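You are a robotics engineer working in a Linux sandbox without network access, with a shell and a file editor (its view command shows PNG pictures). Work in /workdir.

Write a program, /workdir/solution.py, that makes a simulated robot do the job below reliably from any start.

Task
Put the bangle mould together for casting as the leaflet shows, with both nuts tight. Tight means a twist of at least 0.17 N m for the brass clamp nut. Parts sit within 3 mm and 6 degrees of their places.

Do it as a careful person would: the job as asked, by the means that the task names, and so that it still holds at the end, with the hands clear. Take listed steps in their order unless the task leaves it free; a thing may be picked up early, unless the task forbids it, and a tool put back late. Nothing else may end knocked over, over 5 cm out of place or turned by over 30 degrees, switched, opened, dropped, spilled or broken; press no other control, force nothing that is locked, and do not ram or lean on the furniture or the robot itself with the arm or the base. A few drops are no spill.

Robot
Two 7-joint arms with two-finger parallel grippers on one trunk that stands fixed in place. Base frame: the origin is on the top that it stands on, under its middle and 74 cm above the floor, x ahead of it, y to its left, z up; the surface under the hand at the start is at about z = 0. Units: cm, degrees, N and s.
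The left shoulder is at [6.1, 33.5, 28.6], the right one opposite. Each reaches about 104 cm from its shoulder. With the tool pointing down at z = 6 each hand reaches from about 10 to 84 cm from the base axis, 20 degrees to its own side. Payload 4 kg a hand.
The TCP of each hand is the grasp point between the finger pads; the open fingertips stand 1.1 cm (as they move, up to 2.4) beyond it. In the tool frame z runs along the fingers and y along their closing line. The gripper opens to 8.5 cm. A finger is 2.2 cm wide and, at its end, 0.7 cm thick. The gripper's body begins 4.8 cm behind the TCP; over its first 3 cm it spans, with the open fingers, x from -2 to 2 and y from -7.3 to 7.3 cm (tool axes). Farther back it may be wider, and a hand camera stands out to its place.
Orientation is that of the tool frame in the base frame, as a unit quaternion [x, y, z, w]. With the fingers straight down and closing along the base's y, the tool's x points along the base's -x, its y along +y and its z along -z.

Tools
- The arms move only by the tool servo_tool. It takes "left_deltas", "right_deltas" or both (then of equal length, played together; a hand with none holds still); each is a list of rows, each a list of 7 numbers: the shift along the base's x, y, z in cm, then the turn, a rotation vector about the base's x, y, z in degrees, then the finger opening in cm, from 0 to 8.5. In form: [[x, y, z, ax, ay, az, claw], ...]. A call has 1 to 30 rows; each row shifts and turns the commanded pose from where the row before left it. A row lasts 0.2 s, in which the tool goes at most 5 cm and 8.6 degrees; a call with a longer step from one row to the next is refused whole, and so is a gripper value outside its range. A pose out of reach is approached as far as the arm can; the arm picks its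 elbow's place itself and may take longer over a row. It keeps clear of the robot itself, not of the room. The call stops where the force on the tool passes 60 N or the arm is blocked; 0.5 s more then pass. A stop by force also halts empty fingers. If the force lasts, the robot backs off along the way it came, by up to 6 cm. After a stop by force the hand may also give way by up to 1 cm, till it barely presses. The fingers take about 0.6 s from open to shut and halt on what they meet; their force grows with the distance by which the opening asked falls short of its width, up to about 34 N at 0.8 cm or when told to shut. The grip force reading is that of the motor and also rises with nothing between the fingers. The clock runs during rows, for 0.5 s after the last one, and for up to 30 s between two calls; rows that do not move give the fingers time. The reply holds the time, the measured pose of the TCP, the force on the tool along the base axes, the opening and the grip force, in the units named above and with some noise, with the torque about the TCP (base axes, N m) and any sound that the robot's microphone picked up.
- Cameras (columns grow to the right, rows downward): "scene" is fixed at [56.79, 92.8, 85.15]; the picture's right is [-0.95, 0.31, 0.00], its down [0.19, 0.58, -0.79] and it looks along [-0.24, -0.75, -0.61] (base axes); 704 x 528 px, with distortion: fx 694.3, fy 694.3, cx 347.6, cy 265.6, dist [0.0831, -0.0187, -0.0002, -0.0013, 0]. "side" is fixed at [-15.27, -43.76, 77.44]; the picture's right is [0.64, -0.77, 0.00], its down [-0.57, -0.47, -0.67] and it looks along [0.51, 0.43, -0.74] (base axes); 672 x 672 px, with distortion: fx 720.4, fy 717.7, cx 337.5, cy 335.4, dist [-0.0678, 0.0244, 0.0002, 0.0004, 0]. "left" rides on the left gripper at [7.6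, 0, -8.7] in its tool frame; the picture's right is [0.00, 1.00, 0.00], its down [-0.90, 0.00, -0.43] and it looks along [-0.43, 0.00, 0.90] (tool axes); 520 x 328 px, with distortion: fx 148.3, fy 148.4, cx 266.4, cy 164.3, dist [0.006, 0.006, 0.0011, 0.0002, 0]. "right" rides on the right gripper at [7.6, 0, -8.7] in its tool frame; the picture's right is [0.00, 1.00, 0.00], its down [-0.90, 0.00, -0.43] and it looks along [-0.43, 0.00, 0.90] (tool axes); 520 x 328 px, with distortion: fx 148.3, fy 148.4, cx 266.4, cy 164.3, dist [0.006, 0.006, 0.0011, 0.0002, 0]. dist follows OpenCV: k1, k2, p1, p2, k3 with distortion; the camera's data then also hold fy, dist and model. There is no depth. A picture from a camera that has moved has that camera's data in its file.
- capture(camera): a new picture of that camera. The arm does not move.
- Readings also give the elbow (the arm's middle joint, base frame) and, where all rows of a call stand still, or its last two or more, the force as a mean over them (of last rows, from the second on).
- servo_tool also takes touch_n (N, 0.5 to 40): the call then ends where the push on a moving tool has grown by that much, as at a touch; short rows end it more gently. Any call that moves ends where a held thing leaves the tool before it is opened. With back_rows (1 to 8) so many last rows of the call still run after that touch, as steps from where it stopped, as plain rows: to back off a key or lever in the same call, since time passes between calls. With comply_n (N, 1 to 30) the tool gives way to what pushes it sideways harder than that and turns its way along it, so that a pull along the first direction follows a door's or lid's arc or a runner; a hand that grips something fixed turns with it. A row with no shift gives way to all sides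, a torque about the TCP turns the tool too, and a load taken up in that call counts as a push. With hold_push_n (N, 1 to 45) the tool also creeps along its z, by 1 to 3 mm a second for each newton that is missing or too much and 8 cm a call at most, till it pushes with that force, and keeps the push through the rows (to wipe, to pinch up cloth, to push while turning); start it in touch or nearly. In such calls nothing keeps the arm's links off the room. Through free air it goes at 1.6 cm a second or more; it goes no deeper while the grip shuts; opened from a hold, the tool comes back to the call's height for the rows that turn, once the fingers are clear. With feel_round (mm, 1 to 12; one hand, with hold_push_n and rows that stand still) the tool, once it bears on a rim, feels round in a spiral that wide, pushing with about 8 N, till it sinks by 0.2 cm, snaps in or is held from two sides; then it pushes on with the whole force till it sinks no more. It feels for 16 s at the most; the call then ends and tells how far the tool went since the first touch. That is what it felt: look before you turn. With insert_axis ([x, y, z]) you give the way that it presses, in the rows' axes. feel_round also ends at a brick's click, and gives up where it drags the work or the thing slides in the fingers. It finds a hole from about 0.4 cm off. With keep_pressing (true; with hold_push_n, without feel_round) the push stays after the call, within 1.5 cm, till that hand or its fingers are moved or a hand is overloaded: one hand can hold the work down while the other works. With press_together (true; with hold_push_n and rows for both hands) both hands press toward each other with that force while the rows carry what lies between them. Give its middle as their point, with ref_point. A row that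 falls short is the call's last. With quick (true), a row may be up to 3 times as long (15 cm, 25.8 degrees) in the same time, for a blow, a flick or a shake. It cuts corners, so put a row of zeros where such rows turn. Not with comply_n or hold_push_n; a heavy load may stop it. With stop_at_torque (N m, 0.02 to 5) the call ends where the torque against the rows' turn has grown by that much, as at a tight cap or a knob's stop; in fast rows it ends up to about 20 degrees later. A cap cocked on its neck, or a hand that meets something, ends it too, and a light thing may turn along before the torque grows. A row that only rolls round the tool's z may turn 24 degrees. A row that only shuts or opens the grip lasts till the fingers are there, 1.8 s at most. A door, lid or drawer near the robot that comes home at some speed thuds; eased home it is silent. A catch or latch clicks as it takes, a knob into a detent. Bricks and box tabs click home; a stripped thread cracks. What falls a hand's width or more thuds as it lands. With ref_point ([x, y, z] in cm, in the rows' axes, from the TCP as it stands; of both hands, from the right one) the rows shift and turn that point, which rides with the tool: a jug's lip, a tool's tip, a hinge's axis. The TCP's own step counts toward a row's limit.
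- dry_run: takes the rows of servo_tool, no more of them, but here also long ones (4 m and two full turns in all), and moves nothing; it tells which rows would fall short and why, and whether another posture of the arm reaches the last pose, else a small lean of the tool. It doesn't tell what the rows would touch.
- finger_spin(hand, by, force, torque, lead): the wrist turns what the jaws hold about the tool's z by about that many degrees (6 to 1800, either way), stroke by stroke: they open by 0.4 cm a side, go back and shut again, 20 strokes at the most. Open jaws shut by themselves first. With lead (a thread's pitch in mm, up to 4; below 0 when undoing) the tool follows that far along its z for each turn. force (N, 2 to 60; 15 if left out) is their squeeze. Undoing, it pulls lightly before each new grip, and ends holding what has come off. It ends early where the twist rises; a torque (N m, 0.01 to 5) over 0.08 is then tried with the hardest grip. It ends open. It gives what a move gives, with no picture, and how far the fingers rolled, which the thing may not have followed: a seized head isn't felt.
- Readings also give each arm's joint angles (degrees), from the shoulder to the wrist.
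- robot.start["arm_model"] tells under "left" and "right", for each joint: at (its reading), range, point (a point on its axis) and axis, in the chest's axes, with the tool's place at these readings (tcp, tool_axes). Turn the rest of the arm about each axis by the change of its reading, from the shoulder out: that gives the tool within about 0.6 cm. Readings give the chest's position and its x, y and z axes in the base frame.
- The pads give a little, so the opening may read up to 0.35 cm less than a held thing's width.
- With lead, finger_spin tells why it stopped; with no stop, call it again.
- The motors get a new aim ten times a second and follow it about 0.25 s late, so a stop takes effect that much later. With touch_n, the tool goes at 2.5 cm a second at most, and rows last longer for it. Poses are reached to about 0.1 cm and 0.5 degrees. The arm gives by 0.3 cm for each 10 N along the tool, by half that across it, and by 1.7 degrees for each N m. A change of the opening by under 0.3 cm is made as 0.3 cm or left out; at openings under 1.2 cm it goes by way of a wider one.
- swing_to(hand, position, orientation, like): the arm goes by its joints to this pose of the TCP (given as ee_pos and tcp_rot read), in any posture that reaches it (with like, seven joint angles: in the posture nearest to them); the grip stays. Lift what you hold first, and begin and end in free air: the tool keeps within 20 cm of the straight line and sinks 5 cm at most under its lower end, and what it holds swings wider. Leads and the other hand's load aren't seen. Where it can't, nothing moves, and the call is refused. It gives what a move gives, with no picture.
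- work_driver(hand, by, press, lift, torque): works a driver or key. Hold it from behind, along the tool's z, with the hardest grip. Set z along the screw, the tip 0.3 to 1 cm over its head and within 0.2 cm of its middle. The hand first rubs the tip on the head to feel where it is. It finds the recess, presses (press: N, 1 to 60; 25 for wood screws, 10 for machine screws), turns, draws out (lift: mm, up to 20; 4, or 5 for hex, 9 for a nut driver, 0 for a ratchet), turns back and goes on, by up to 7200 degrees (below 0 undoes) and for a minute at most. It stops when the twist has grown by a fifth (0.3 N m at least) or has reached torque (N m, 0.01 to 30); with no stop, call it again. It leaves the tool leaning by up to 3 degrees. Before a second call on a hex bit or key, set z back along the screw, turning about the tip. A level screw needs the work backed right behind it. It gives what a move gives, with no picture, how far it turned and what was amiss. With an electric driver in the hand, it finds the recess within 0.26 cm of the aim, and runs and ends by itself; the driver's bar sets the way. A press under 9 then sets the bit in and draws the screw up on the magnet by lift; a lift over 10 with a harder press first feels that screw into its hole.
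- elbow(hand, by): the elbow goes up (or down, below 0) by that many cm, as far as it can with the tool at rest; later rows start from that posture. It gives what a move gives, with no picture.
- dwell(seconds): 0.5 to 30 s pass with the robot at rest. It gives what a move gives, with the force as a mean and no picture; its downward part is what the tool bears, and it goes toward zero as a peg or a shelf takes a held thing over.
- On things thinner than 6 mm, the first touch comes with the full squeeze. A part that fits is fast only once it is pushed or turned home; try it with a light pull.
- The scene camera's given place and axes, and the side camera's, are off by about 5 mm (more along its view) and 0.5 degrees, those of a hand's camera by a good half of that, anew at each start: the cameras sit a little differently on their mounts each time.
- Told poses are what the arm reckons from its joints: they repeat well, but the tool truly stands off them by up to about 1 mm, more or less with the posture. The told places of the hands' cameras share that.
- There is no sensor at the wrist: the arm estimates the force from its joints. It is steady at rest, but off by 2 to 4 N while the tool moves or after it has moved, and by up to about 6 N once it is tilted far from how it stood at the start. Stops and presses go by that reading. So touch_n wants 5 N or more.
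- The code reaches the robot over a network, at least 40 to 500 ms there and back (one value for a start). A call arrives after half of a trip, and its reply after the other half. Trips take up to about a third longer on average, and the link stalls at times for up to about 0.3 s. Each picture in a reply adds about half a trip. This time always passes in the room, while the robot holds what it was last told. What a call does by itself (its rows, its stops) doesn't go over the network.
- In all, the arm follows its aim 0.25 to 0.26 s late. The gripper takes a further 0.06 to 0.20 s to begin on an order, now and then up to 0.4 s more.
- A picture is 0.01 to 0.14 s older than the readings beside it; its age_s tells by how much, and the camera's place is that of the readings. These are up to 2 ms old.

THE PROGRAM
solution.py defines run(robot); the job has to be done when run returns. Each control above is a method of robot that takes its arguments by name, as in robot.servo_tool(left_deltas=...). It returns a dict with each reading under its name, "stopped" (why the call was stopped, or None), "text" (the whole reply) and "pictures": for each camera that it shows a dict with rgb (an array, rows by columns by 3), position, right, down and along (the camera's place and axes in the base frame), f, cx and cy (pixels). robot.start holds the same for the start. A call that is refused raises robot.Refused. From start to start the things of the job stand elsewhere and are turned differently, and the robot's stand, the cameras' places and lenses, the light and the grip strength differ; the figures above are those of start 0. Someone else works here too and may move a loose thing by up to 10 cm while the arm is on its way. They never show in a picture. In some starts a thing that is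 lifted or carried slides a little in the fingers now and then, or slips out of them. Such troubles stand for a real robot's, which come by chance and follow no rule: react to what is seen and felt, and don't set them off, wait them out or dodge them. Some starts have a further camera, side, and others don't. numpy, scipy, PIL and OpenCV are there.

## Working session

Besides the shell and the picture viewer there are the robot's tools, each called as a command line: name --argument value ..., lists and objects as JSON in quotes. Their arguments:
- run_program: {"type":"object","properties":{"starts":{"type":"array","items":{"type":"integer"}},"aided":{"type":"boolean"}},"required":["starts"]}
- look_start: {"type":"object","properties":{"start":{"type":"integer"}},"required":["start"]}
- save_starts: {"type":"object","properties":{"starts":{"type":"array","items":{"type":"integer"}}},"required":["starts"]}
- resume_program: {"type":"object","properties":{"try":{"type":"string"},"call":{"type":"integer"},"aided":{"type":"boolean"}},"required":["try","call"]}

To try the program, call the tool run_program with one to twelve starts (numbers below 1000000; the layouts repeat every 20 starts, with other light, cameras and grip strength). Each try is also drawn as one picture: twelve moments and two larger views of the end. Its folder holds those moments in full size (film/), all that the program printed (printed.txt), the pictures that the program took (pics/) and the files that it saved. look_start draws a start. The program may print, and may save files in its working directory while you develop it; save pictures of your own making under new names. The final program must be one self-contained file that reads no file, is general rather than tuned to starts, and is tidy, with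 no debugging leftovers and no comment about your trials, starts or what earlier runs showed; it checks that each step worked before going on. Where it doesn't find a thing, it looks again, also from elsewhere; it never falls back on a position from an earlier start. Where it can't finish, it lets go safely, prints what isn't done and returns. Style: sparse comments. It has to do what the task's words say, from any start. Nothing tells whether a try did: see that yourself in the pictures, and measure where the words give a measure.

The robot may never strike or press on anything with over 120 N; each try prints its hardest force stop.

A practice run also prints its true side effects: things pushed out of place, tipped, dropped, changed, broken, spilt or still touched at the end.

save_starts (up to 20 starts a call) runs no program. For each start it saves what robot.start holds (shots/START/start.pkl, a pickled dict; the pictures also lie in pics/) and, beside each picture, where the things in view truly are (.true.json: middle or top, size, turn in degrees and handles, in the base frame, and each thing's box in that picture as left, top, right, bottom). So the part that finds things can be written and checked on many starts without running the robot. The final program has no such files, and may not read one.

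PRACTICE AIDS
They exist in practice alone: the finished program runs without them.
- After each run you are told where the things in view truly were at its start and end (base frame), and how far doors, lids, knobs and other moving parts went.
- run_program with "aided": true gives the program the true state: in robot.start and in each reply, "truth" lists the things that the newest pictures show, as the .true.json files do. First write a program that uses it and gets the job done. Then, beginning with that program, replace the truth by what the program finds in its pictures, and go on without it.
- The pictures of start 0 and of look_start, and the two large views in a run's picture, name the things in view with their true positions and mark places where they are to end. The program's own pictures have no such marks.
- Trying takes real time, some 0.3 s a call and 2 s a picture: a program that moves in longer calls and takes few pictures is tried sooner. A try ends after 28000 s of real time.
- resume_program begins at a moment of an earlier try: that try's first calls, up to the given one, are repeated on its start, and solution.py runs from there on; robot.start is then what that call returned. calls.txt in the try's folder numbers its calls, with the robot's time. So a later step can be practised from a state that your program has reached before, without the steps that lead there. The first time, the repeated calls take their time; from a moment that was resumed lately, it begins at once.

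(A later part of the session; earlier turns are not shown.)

View /workdir/w/a.png

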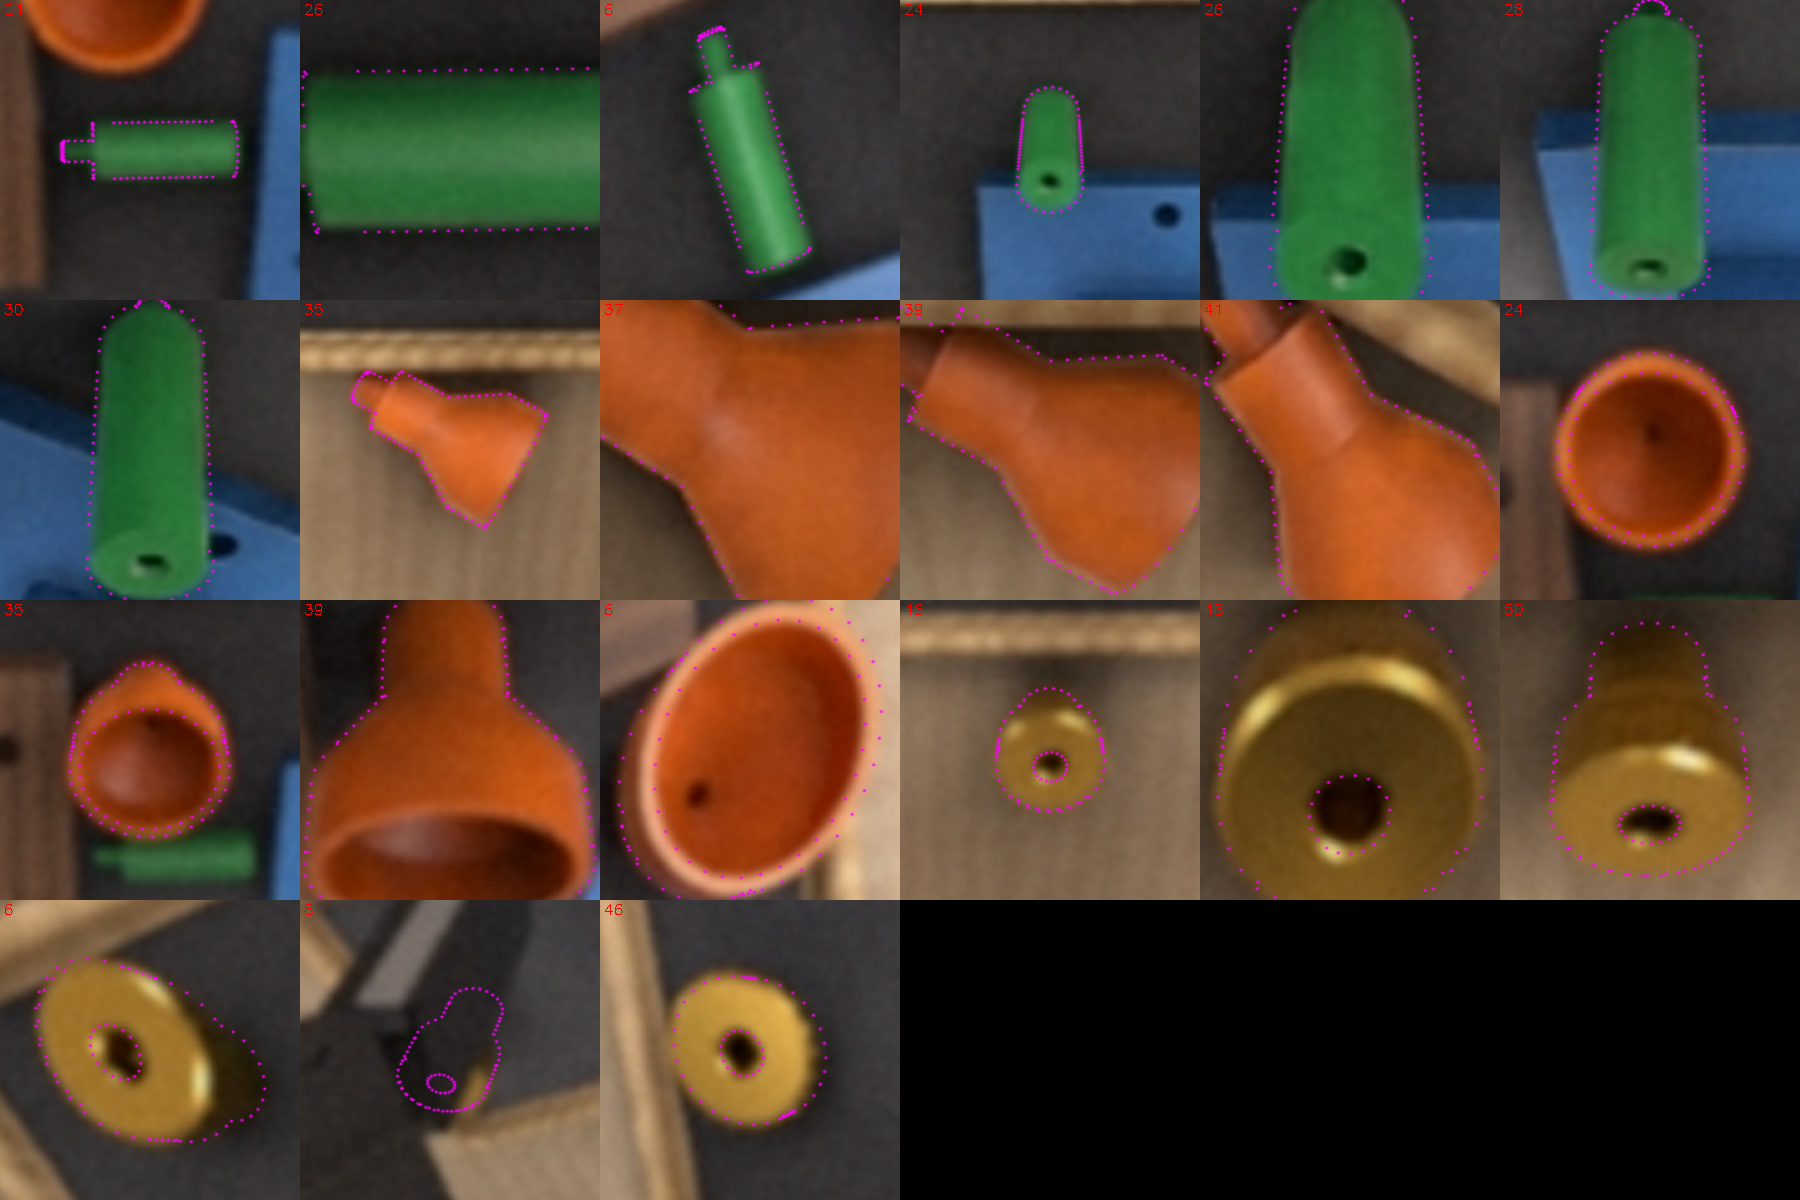

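```bash
cd /workdir; ls -la . src w runs; cat src/a_motion.py
```

```text
.:
total 44
drwxr-xr-x  8 agent agent 4096 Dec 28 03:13 .
drwxr-xr-x 22 root  root  4096 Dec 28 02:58 ..
drwxr-xr-x  2 agent agent 4096 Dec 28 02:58 pics
drwxr-xr-x  7 agent agent 4096 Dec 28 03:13 runs
drwxr-xr-x 22 agent agent 4096 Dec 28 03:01 shots
-rw-r--r--  1 agent agent 9627 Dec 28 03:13 solution.py
drwxr-xr-x  2 agent agent 4096 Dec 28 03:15 src
drwxr-xr-x  3 agent agent 4096 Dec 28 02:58 start0
drwxr-xr-x  2 agent agent 4096 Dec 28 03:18 w

runs:
total 28
drwxr-xr-x 7 agent agent 4096 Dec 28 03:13 .
drwxr-xr-x 8 agent agent 4096 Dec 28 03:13 ..
drwxr-xr-x 3 agent agent 4096 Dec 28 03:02 002_start14
drwxr-xr-x 4 agent agent 4096 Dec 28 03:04 003_start0
drwxr-xr-x 4 agent agent 4096 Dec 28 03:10 004_start0
drwxr-xr-x 4 agent agent 4096 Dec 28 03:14 005_start14
drwxr-xr-x 4 agent agent 4096 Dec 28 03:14 005_start3

src:
total 28
drwxr-xr-x 2 agent agent  4096 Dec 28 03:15 .
drwxr-xr-x 8 agent agent  4096 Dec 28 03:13 ..
-rw-r--r-- 1 agent agent  6450 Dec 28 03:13 a_motion.py
-rw-r--r-- 1 agent agent 11078 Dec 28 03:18 b_vision.py

w:
total 20784
drwxr-xr-x 2 agent agent    4096 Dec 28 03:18 .
drwxr-xr-x 8 agent agent    4096 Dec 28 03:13 ..
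-rw-r--r-- 1 agent agent 1737535 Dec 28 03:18 a.png
-rw-r--r-- 1 agent agent 1417640 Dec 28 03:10 b.png
-rw-r--r-- 1 agent agent 4364439 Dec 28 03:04 c.png
-rw-r--r-- 1 agent agent    1530 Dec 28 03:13 dbg.py
-rw-r--r-- 1 agent agent    3620 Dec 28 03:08 head.py
-rw-r--r-- 1 agent agent     293 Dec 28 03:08 m003.pkl
-rw-r--r-- 1 agent agent 2985741 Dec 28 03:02 m_scene0.png
-rw-r--r-- 1 agent agent 3016283 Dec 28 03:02 m_scene1.png
-rw-r--r-- 1 agent agent 3747338 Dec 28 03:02 m_side0.png
-rw-r--r-- 1 agent agent 3919422 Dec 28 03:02 m_side1.png
-rw-r--r-- 1 agent agent     846 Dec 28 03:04 mont.py
-rw-r--r-- 1 agent agent    2858 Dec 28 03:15 off.py
-rw-r--r-- 1 agent agent     281 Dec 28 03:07 t1.py
-rw-r--r-- 1 agent agent    1921 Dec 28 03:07 t2.py
-rw-r--r-- 1 agent agent     223 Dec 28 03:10 t3.py
-rw-r--r-- 1 agent agent    2008 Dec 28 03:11 t4.py
-rw-r--r-- 1 agent agent     954 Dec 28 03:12 t5.py
-rw-r--r-- 1 agent agent     305 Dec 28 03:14 t6.py
-rw-r--r-- 1 agent agent     725 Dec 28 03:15 t7.py
-rw-r--r-- 1 agent agent    1273 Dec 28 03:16 t8.py
-rw-r--r-- 1 agent agent    2679 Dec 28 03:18 t9.py
-rw-r--r-- 1 agent agent     644 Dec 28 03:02 tab.py
-rw-r--r-- 1 agent agent    5380 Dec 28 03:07 vis.py
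-rw-r--r-- 1 agent agent    1647 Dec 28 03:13 x3.py
import cv2
import numpy as np
from scipy.ndimage import gaussian_filter1d
from scipy.spatial.transform import Rotation as Rot

UP = np.array([0.0, 0.0, 1.0])


class Trouble(Exception):
    """A step did not work out."""


# ---------------------------------------------------------------- geometry

def wrap(angle):
    return (angle + 180.0) % 360.0 - 180.0


def unit(v):
    return v / np.maximum(np.linalg.norm(v, axis=-1, keepdims=True), 1e-9)


def heading(angle):
    return np.array([np.cos(np.radians(angle)), np.sin(np.radians(angle)), 0.0])


def bearing(v):
    return np.degrees(np.arctan2(v[1], v[0]))


def turn(vector):
    return Rot.from_rotvec(np.radians(vector)).as_matrix()


def frame(yaw, lean):
    """Tool axes: fingers down, camera looking along yaw, tips swung that way by lean."""
    cy, sy, cl, sl = (f(np.radians(a)) for a in (yaw, lean) for f in (np.cos, np.sin))
    x = np.stack([-cy * cl, -sy * cl, -sl], -1)
    y = np.stack([-sy, cy, 0 * cy], -1)
    z = np.stack([cy * sl, sy * sl, -cl], -1)
    return np.stack([x, y, z], -1)


def tip_reach(opening):
    """How far the fingertips stand beyond the TCP."""
    return np.sqrt(5.72 ** 2 - (opening / 2 - 0.55) ** 2) - 3.26


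def raised(pose, by):
    return np.asarray(pose, float) + [0, 0, by, 0, 0]


# ---------------------------------------------------------------- arms

class Arm:
    """One arm. A pose is (x, y, z, yaw, lean), with the yaw counted on past a full turn."""

    def __init__(self, robot, side):
        self.robot, self.side = robot, side
        self.sign = 1 if side == 'left' else -1
        model, chest = robot.start['arm_model'][side], np.array(robot.start['chest position'])
        self.zero = np.array(model['at'])
        self.points, self.axes = np.array(model['point']) + chest, unit(np.array(model['axis']))
        self.tcp = np.array(model['tcp']) + chest
        self.tool = Rot.from_matrix(np.array(model['tool_axes']).T).as_matrix()
        self.shoulder = self.points[0] * [1, 1, 0]
        self.pose = np.zeros(5)
        self.read(robot.start)
        self.claw = 8.5

    def read(self, reply, yaw=None):
        def get(name):
            return np.array(reply[f'{self.side}_{name}'], float)
        self.p, self.R = get('ee_pos'), Rot.from_quat(get('tcp_rot')).as_matrix()
        self.joints, self.force, self.torque = get('joint angles'), get('contact_force'), get('wrist_torque')
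        self.opening, self.squeeze = float(get('gripper_width')), float(get('grip_force'))
        near = self.pose[3] if yaw is None else yaw
        yaw = near + wrap(bearing(self.R[:, 1]) - 90 - near)
        lean = np.degrees(np.arctan2(self.R[:, 2] @ heading(yaw), -self.R[2, 2]))
        self.pose = np.r_[self.p, yaw, lean]
        return reply

    def chain(self, joints):
        """TCP, tool axes, joint points and joint axes for rows of joint angles."""
        R, t = np.tile(np.eye(3), (len(joints), 1, 1)), np.zeros((len(joints), 3))
        points, axes = [], []
        for point, axis, change in zip(self.points, self.axes, (joints - self.zero).T):
            points.append(R @ point + t)
            axes.append(R @ axis)
            R = R @ turn(change[:, None] * axis)
            t = points[-1] - R @ point
        return R @ self.tcp + t, R @ self.tool, np.stack(points, 1), np.stack(axes, 1)

    def advance(self, joints, poses, free=1.0):
        """One least-motion step of the joints toward the poses, as the arm itself takes it."""
        p, R, points, axes = self.chain(joints)
        wanted = frame(poses[:, 3], poses[:, 4])
        error = np.c_[poses[:, :3] - p, 30 * Rot.from_matrix(wanted @ R.transpose(0, 2, 1)).as_rotvec()]
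        J = np.concatenate([np.cross(axes, p[:, None] - points), 30 * axes], 2) * np.reshape(free, (-1, 1))
        step = np.degrees(J @ np.linalg.solve(J.transpose(0, 2, 1) @ J + np.eye(6), error[..., None]))[..., 0]
        return joints + step / np.maximum(1, abs(step).max(1, keepdims=True) / 25)

    def swing(self, pose):
        """Go by the joints to a pose with the fingers down and the elbow on top."""
        pose = np.array(pose, float)
        reach = bearing(pose[:3] - self.shoulder)
        roll = wrap(180 - self.sign * (pose[3] - reach))
        joints = np.array([[-self.sign * reach, 15, 0, 110, 0, 55, roll]], float)
        for _ in range(25):
            joints = self.advance(joints, pose[None], [1, 1, 0, 1, 1, 1, 1])
        self.read(self.robot.swing_to(hand=self.side, position=pose[:3].tolist(), like=joints[0].tolist(),
                                      orientation=Rot.from_matrix(frame(pose[3], pose[4])).as_quat().tolist()),
                  pose[3])

    def play(self, rows, yaw=None, **options):
        """Run the rows; gives the reason if they were stopped."""
        for first in range(0, len(rows), 30):
            chunk = np.array(rows[first:first + 30], float)
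            ahead = self.pose[3] + chunk[:, 5].sum()
            self.reply = self.read(self.robot.servo_tool(**{f'{self.side}_deltas': chunk.tolist()}, **options), ahead)
            if self.reply['stopped']:
                return self.reply['stopped']
        return None

    def rows(self, poses, step):
        rows, here, R = [], self.pose, self.R
        for goal in np.array(poses, float):
            span = goal - here
            count = int(max(np.linalg.norm(span[:3]) / step, np.linalg.norm(span[3:]) / 8)) + 1
            for i in range(1, count + 1):
                wanted = frame(*(here + span * i / count)[3:])
                rows.append([*span[:3] / count, *Rot.from_matrix(wanted @ R.T).as_rotvec(degrees=True), self.claw])
                R = wanted
            here = goal
        return rows

    def still(self, count):
        return [[0, 0, 0, 0, 0, 0, self.claw]] * count

    def go(self, *poses, step=3.5, claw=None):
        """Move through free air."""
        self.claw = self.claw if claw is None else claw
        stopped = self.play(self.rows(poses, step) + self.still(1))
        if stopped:
            raise Trouble(f'the {self.side} arm was stopped: {stopped}')
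        if np.linalg.norm(self.p - poses[-1][:3]) > 0.8:
            raise Trouble(f'the {self.side} arm fell short')

    def grip(self, opening, rows=1):
        self.claw, start = opening, self.opening
        self.play([[0, 0, 0, 0, 0, 0, w] for w in np.clip(np.linspace(start, opening, rows + 1)[1:], 0, 8.5)]
                  + self.still(2))
```

```bash
cd /workdir; cat src/b_vision.py; cat w/dbg.py; cat w/off.py; cat w/tab.py
```

```text
# ---------------------------------------------------------------- cameras

CAMERA_AT = np.array([7.62, 0.0, -8.65])
CAMERA_AXES = turn([0, -25.5, 0]) @ turn([0, 0, 90])


def box(xs, ys, zs):
    return np.array([(x, y, z) for x in xs for y in ys for z in zs], float)


class View:
    """A picture of a hand camera, with the tool's pose when it was taken."""

    def __init__(self, arm, picture):
        self.arm, self.tool_p, self.opening = arm, arm.p, arm.opening
        told = np.array([picture[k] for k in ('right', 'down', 'along')], float).T
        self.tool_R = Rot.from_matrix(told @ CAMERA_AXES.T).as_matrix()
        self.rgb = np.asarray(picture['rgb'], np.float32)
        self.focal = np.array([picture['f'], picture.get('fy', picture['f'])], float)
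        self.centre = np.array([picture['cx'], picture['cy']], float)
        self.dist = np.array(picture.get('dist', np.zeros(5)), float)
        self.clear = ~self.hand()

    def camera(self, mount=None):
        mount = self.arm.mount if mount is None else mount
        return (self.tool_p + self.tool_R @ (CAMERA_AT + mount[:3]), self.tool_R @ turn(mount[3:]) @ CAMERA_AXES)

    def project(self, points, mount=None):
        eye, axes = self.camera(mount)
        local = (points - eye) @ axes
        flat = np.clip(local[..., :2] / np.maximum(local[..., 2:], 0.01), -4, 4)
        x, y, (k1, k2, p1, p2, k3) = flat[..., 0], flat[..., 1], self.dist
        r = x * x + y * y
        return self.centre + self.focal * np.stack([x * k + 2 * p1 * x * y + p2 * (r + 2 * x * x),
                                                    y * k + 2 * p2 * x * y + p1 * (r + 2 * y * y)], -1)

    def at_height(self, pixels, z):
        flat = cv2.undistortPoints(((np.reshape(pixels, (-1, 1, 2)) - self.centre) / self.focal),
                                   np.eye(3), self.dist)[:, 0]
        eye, axes = self.camera()
        rays = np.c_[flat, np.ones(len(flat))] @ axes.T
        return eye + rays * ((z - eye[2]) / np.minimum(rays[:, 2], -0.01))[:, None]

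    def paint(self, hulls, grow=0):
        mask = np.zeros(self.rgb.shape[:2], np.uint8)
        for hull in hulls:
            pixels = np.round(self.project(hull) * 8).astype(np.int32)
            cv2.fillConvexPoly(mask, cv2.convexHull(pixels), 1, shift=3)
        return cv2.dilate(mask, cv2.getStructuringElement(cv2.MORPH_ELLIPSE, (2 * grow + 1,) * 2)) > 0

    def hand(self):
        """Where the gripper covers the picture."""
        half, tip = self.opening / 2, tip_reach(self.opening)
        hulls = [box((-2, 2), (-4, 4), (-8, -4.9))]
        for s in (-1, 1):
            hulls += [np.r_[box((-1.1, 1.1), (s * half, s * (half + 0.7)), (tip,)),
                            box((-1.1, 1.1), (s * half, s * (half + 1.45)), (tip - 0.8, tip - 3.8))],
                      np.r_[box((-1.4, 1.4), (s * half, s * (half + 2.4)), (tip - 3.9,)),
                            box((-2, 2), (s * 0.5, s * 7.3), (-7.5,))]]
        hulls = [self.tool_p + hull @ self.tool_R.T for hull in hulls]
        return self.paint(hulls, 2 if self.arm.calibrated else 14)

    def sample(self, image, pixels):
        pixels = np.asarray(pixels, np.float32)
        grid = pixels.reshape(-1, 1, 2) if pixels.ndim == 2 else pixels
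        values = cv2.remap(image.astype(np.float32), grid, None, cv2.INTER_LINEAR)
        return values.reshape(pixels.shape[:-1] + image.shape[2:])

    def edges(self, points, tangents, reach, channels):
        """The picture's edges next to the projected points: places, normals and which were found."""
        pixels = self.project(points)
        along = unit(self.project(points + 0.01 * tangents) - pixels)
        normals = along[:, ::-1] * [1, -1]
        offsets = np.arange(-reach - 2, reach + 2.01, 0.25)
        lines = pixels[:, None] + normals[:, None] * offsets[:, None]
        profile = np.mean([self.sample(self.rgb, lines + k * along[:, None]) for k in (-0.7, 0, 0.7)], 0)
        slope = 4 * np.linalg.norm(gaussian_filter1d(profile @ channels.T, 2.5, axis=1, order=1), axis=2)
        open_ = self.sample(self.clear, lines) > 0.99
        peak = (slope >= np.roll(slope, 1, 1)) & (slope > np.roll(slope, -1, 1)) & (abs(offsets) <= reach) & open_
        row, best = np.arange(len(pixels)), (peak * slope * np.exp(-(offsets / reach) ** 2)).argmax(1)
        before, top, after = slope[row, best - 1], slope[row, best], slope[row, best + 1]
        shift = offsets[best] + 0.125 * (before - after) / np.minimum(before - 2 * top + after, -1e-6)
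        seen = self.sample(self.clear, pixels) > 0.99
        return pixels + normals * shift[:, None], normals, seen & peak[row, best] & (top > 4), seen


# ---------------------------------------------------------------- shapes

def line(a, b, trim=0.25):
    a, b = np.array(a, float), np.array(b, float)
    length = np.linalg.norm(b - a)
    steps = np.linspace(trim, length - trim, max(2, int(length / 0.35)))
    return a + unit(b - a) * steps[:, None], np.tile(unit(b - a), (len(steps), 1))


def arc(centre, radius, count, start=0, end=360):
    angles = np.radians(start + (end - start) * (np.arange(count) + 0.5) / count)
    c, s = np.cos(angles), np.sin(angles)
    return centre + radius * np.c_[c, s, 0 * c], np.c_[-s, c, 0 * c]


def joined(curves):
    return tuple(np.concatenate(part) for part in zip(*curves))


def rectangle(a, b, z):
    corners = [(a, -b, z), (a, b, z), (-a, b, z), (-a, -b, z)]
    return [line(corners[i - 1], corners[i], 0.4) for i in range(4)]


class Flat:
    """A part that is known by the edges of its top face."""

    channels = np.eye(3)

    def __init__(self, curves):
        self.points, self.tangents = joined(curves)

    def outline(self, eye):
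        return self.points, self.tangents


class Turned:
    """A part that is round about its z, from (radius, z) pairs; rings are edges on top faces."""

    channels = np.eye(3)

    def __init__(self, profile, rings=()):
        self.radii, self.levels = np.array(profile, float).T
        self.rings, self.height = rings, self.levels[-1]

    def covers(self, eye, points, before=False):
        """Whether the sight lines through the points meet the part."""
        rays = unit(points - eye)
        span = np.hypot(self.height, 2 * self.radii.max())
        depth = np.linspace(-span, -0.15 if before else span, 160)
        path = points[:, None] + rays[:, None] * depth[:, None]
        radius = np.interp(path[..., 2], self.levels, self.radii, left=-1, right=-1)
        return (np.hypot(path[..., 0], path[..., 1]) < radius).any(1)

    def outline(self, eye):
        curves = [arc([0, 0, z], r, int(14 + 14 * r)) for r, z in zip(self.radii, self.levels)]
        for r0, z0, r1, z1 in zip(self.radii, self.levels, self.radii[1:], self.levels[1:]):
            if z1 - z0 > 0.3:
                cosine = (r0 + (r1 - r0) * (eye[2] - z0) / (z1 - z0)) / max(np.hypot(*eye[:2]), 1e-6)
                for side in (-1, 1) if abs(cosine) < 0.98 else ():
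                    out = heading(bearing(eye) + side * np.degrees(np.arccos(cosine)))
                    a, b = r0 * out + z0 * UP, r1 * out + z1 * UP
                    steps = np.linspace(0.15, 0.85, int((z1 - z0) / 0.2) + 1)[:, None]
                    curves.append((a + (b - a) * steps, np.tile(unit(b - a), (len(steps), 1))))
        points, tangents = joined(curves)
        across = 0.05 * unit(np.cross(tangents, points - eye))
        keep = ~(self.covers(eye, points + across) & self.covers(eye, points - across))
        curves = [(points[keep], tangents[keep])]
        for r, z in self.rings:
            if unit(eye - z * UP)[2] > 0.45:
                points, tangents = arc([0, 0, z], r, int(14 + 14 * r))
                keep = ~self.covers(eye, points + 0.02 * UP, before=True)
                curves.append((points[keep], tangents[keep]))
        return joined(curves)


class Body:
    """A shape at a pose, with the freedom (cm, degrees, along the given axes) that a fit leaves it."""

    def __init__(self, shape, p, R, freedom=(2, 2, 0, 0, 0, 20), axes=None):
        self.shape, self.p, self.R = shape, np.array(p, float), np.array(R, float)
        self.freedom, self.axes = np.array(freedom, float), np.eye(3) if axes is None else axes
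        self.pivot, self.match, self.seen = np.zeros(3), 0.0, 0.0

    @property
    def yaw(self):
        return bearing(self.R[:, 0])

    def at(self, point):
        return self.p + np.asarray(point, float) @ self.R.T

    def moved(self, change):
        R = turn(self.axes @ change[3:]) @ self.R
        return self.at(self.pivot) + self.axes @ change[:3] - R @ self.pivot, R


def fit(bodies, views, reaches=(6, 4, 3, 2, 2), calibrate=False):
    """Shift the bodies (and the camera's mount) till their edges lie on those of the pictures."""
    arm = views[0].arm
    spread = np.concatenate([b.freedom for b in bodies] + [np.array([1, 1, 1, 0.5, 0.5, 0.5]) * calibrate])
    free, state, mount = np.flatnonzero(spread), np.zeros(len(spread)), arm.mount

    def misses(state, k, view, points, targets, normals):
        p, R = bodies[k].moved(state[6 * k:6 * k + 6])
        seen_from = view.arm.mount if view.arm is not arm else mount + state[-6:]
        return ((view.project(p + points @ R.T, seen_from) - targets) * normals).sum(1)

    for reach in reaches:
        pairs, totals = [], np.zeros((len(bodies), 2))
        for k, body in enumerate(bodies):
            p, R = body.moved(state[6 * k:6 * k + 6])
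            for view in views:
                points, tangents = body.shape.outline((view.camera()[0] - p) @ R)
                targets, normals, found, seen = view.edges(p + points @ R.T, tangents @ R.T, reach, body.shape.channels)
                totals[k] += seen.sum(), len(seen)
                if found.any():
                    pairs.append((k, view, points[found], targets[found], normals[found]))
        slopes = []
        for pair in pairs:
            base, slope = misses(state, *pair), np.zeros((len(pair[2]), len(state)))
            for i in free[(free // 6 == pair[0]) | (free >= len(state) - 6)]:
                slope[:, i] = (misses(state + 1e-3 * np.eye(len(state))[i], *pair) - base) / 1e-3
            slopes.append(slope[:, free])
        for _ in range(4 if pairs else 0):
            miss, slope = np.concatenate([misses(state, *pair) for pair in pairs]), np.concatenate(slopes)
            weight = 2 / (1 + (miss / max(0.35, reach / 5)) ** 2)
            state[free] -= np.linalg.solve(slope.T @ (slope * weight[:, None]) + np.diag(spread[free] ** -2.0),
                                           slope.T @ (weight * miss) + state[free] / spread[free] ** 2)
        arm.mount = mount + state[-6:]
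    hits = np.zeros(len(bodies))
    for pair in pairs:
        hits[pair[0]] += np.exp(-0.5 * (misses(state, *pair) / 0.6) ** 2).sum()
    for k, body in enumerate(bodies):
        body.p, body.R = body.moved(state[6 * k:6 * k + 6])
        body.match, body.seen = hits[k] / max(totals[k, 0], 8), totals[k, 0] / totals[k, 1]


class Spy:
    def __init__(self, robot):
        self._r = robot; self.start = robot.start; self.Refused = robot.Refused; self.log = [('start', {}, self.slim(robot.start))]
    def slim(self, o):
        o = dict(o); o['pictures'] = {k: {a: b for a, b in v.items() if a != 'rgb'} for k, v in o.get('pictures', {}).items()}; return o
    def __getattr__(self, name):
        def call(**kw):
            o = getattr(self._r, name)(**kw)
            self.log.append((name, kw, self.slim(o)))
            h = kw.get('hand') or ('left' if 'left_deltas' in kw else 'right')
            if 't' in o:
                extra = [l for l in o['text'].split('\n') if not l.startswith(('t:', 'left_', 'right_', 'chest', 'left joints', 'right joints'))]
                print(f"  #{len(self.log) - 1} {o['t']} {name} {h[0]}", {k: v for k, v in kw.items() if 'deltas' not in k and k not in ('hand', 'like', 'orientation')} or '', o[h + '_ee_pos'], 'F', o[h + '_contact_force'], 'T', o[h + '_wrist_torque'], 'w', o[h + '_gripper_width'], o[h + '_grip_force'], 'J', [round(j) for j in o[h + '_joint angles']], *extra)
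            else:
                print(f"  #{len(self.log) - 1} {name} {kw if name == 'capture' else o['text']}")
            return o
        return call
    def save(self):
        import pickle
        pickle.dump(self.log, open('log.pkl', 'wb'))


_run = run
def run(robot):
    np.set_printoptions(suppress=True, precision=2, linewidth=160)
    spy = Spy(robot)
    try:
        _run(spy)
    finally:
        spy.save()
import sys,glob,pickle,json,types
exec(open('src/a_motion.py').read());exec(open('src/b_vision.py').read())
np.set_printoptions(suppress=True,precision=3,linewidth=170)
def load(run,campos=0):
    d=glob.glob(f'runs/{run}*')[0] if '_' not in run else 'runs/'+run
    log=pickle.load(open(d+'/log.pkl','rb'))
    rob=types.SimpleNamespace(start=log[0][2]);arms={}
    for h in('left','right'):
        a=arms[h]=Arm(rob,h);a.mount=np.zeros(6);a.calibrated=False
    files=[f for f in sorted(glob.glob(d+'/pics/*.png'),key=lambda f:int(f.split('/')[-1].split('_')[0])) if '/000_' not in f];V=[]
    for i,(name,kw,o) in enumerate(log[1:],1):
        if 't' in o:
            for a in arms.values(): a.read(o)
        for cam,pic in o['pictures'].items():
            f=files.pop(0)
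            if cam in arms:
                pic=dict(pic,rgb=cv2.imread(f)[...,::-1]);v=View(arms[cam],pic);v.name=f'{i}';v.call=i;v.truth=o.get('truth');v.pic=pic
                v.tool_p=v.tool_p+campos*(pic['position']-v.tool_R@CAMERA_AT-v.tool_p);V.append(v)
    return arms,V,log
def draw(v,bodies,sc=3,crop=None,hand=False):
    im=v.rgb[...,::-1].astype(np.uint8).copy()
    if hand: im[~v.clear]=im[~v.clear]//2+np.array([90,0,0],np.uint8)
    im=cv2.resize(im,None,fx=sc,fy=sc,interpolation=cv2.INTER_CUBIC);U=[]
    for b in bodies:
        P,T=b.shape.outline((v.camera()[0]-b.p)@b.R);uv=(v.project(b.at(P))+.5)*sc-.5;U.append(uv)
        for u in uv: cv2.circle(im,tuple(np.round(u*16).astype(int).tolist()),14,(255,0,255) if len(U)%2 else (255,255,0),-1,cv2.LINE_AA,4)
    if crop:
        c=(np.vstack(U).min(0)+np.vstack(U).max(0))/2;im=cv2.getRectSubPix(im,(crop,crop),(float(round(c[0])),float(round(c[1]))))
    cv2.putText(im,v.name,(3,14),0,.5,(0,0,255),1);return im
def rect(v,o,ex,ey,w,h,ppc=60,grid=1):
    a=np.arange(-w/2,w/2,1/ppc);b=np.arange(h/2,-h/2,-1/ppc);A,B=np.meshgrid(a,b)
    uv=v.project(np.array(o,float)+A[...,None]*np.array(ex)+B[...,None]*np.array(ey)).astype(np.float32)
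    im=np.clip(cv2.remap(v.rgb,uv,None,cv2.INTER_CUBIC),0,255)[...,::-1].astype(np.uint8).copy()
    if grid:
        for i in np.arange(-20,20,grid):
            for j in np.arange(-20,20,grid):
                cv2.drawMarker(im,(int(round((i+w/2)*ppc)),int(round((h/2-j)*ppc))),(255,255,0) if i and j else (255,0,255),cv2.MARKER_CROSS,5,1)
    cv2.putText(im,v.name,(3,14),0,.5,(0,0,255),1);return im
def sidev(v,o,axis,w,h,ppc=80,grid=.5):
    axis=np.array(axis,float);ex=unit(np.cross(o-v.camera()[0],axis));return rect(v,o,ex,axis,w,h,ppc,grid)
def tile(ims,cols,out='w/a.png'):
    H=max(i.shape[0] for i in ims);W=max(i.shape[1] for i in ims)
    ims=[cv2.copyMakeBorder(i,0,H-i.shape[0],0,W-i.shape[1],0) for i in ims]
    while len(ims)%cols: ims.append(ims[0]*0)
    cv2.imwrite(out,np.vstack([np.hstack(ims[i:i+cols]) for i in range(0,len(ims),cols)]))
import json,glob,pickle
import numpy as np
for s in range(20):
    T={}
    for f in glob.glob(f'shots/{s}/pics/*.true.json'):
        for t in json.load(open(f))['things']:
            T[(t['name'],tuple(t['centre']))]=t
    d=pickle.load(open(f'shots/{s}/start.pkl','rb'))
    print('==',s,list(d['pictures']),d['left_ee_pos'],d['right_ee_pos'],d['chest position'],[ (k,v['rgb'].shape,v['f']) for k,v in d['pictures'].items()])
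    for k in sorted(T):
        t=T[k];print('   ',t['name'],t['centre'],t['size'],t['yaw'],t['tilt'],t['foot_top_z'],{a:b for a,b in t.items() if a not in('name','centre','size','yaw','tilt','foot_top_z','box')})
```

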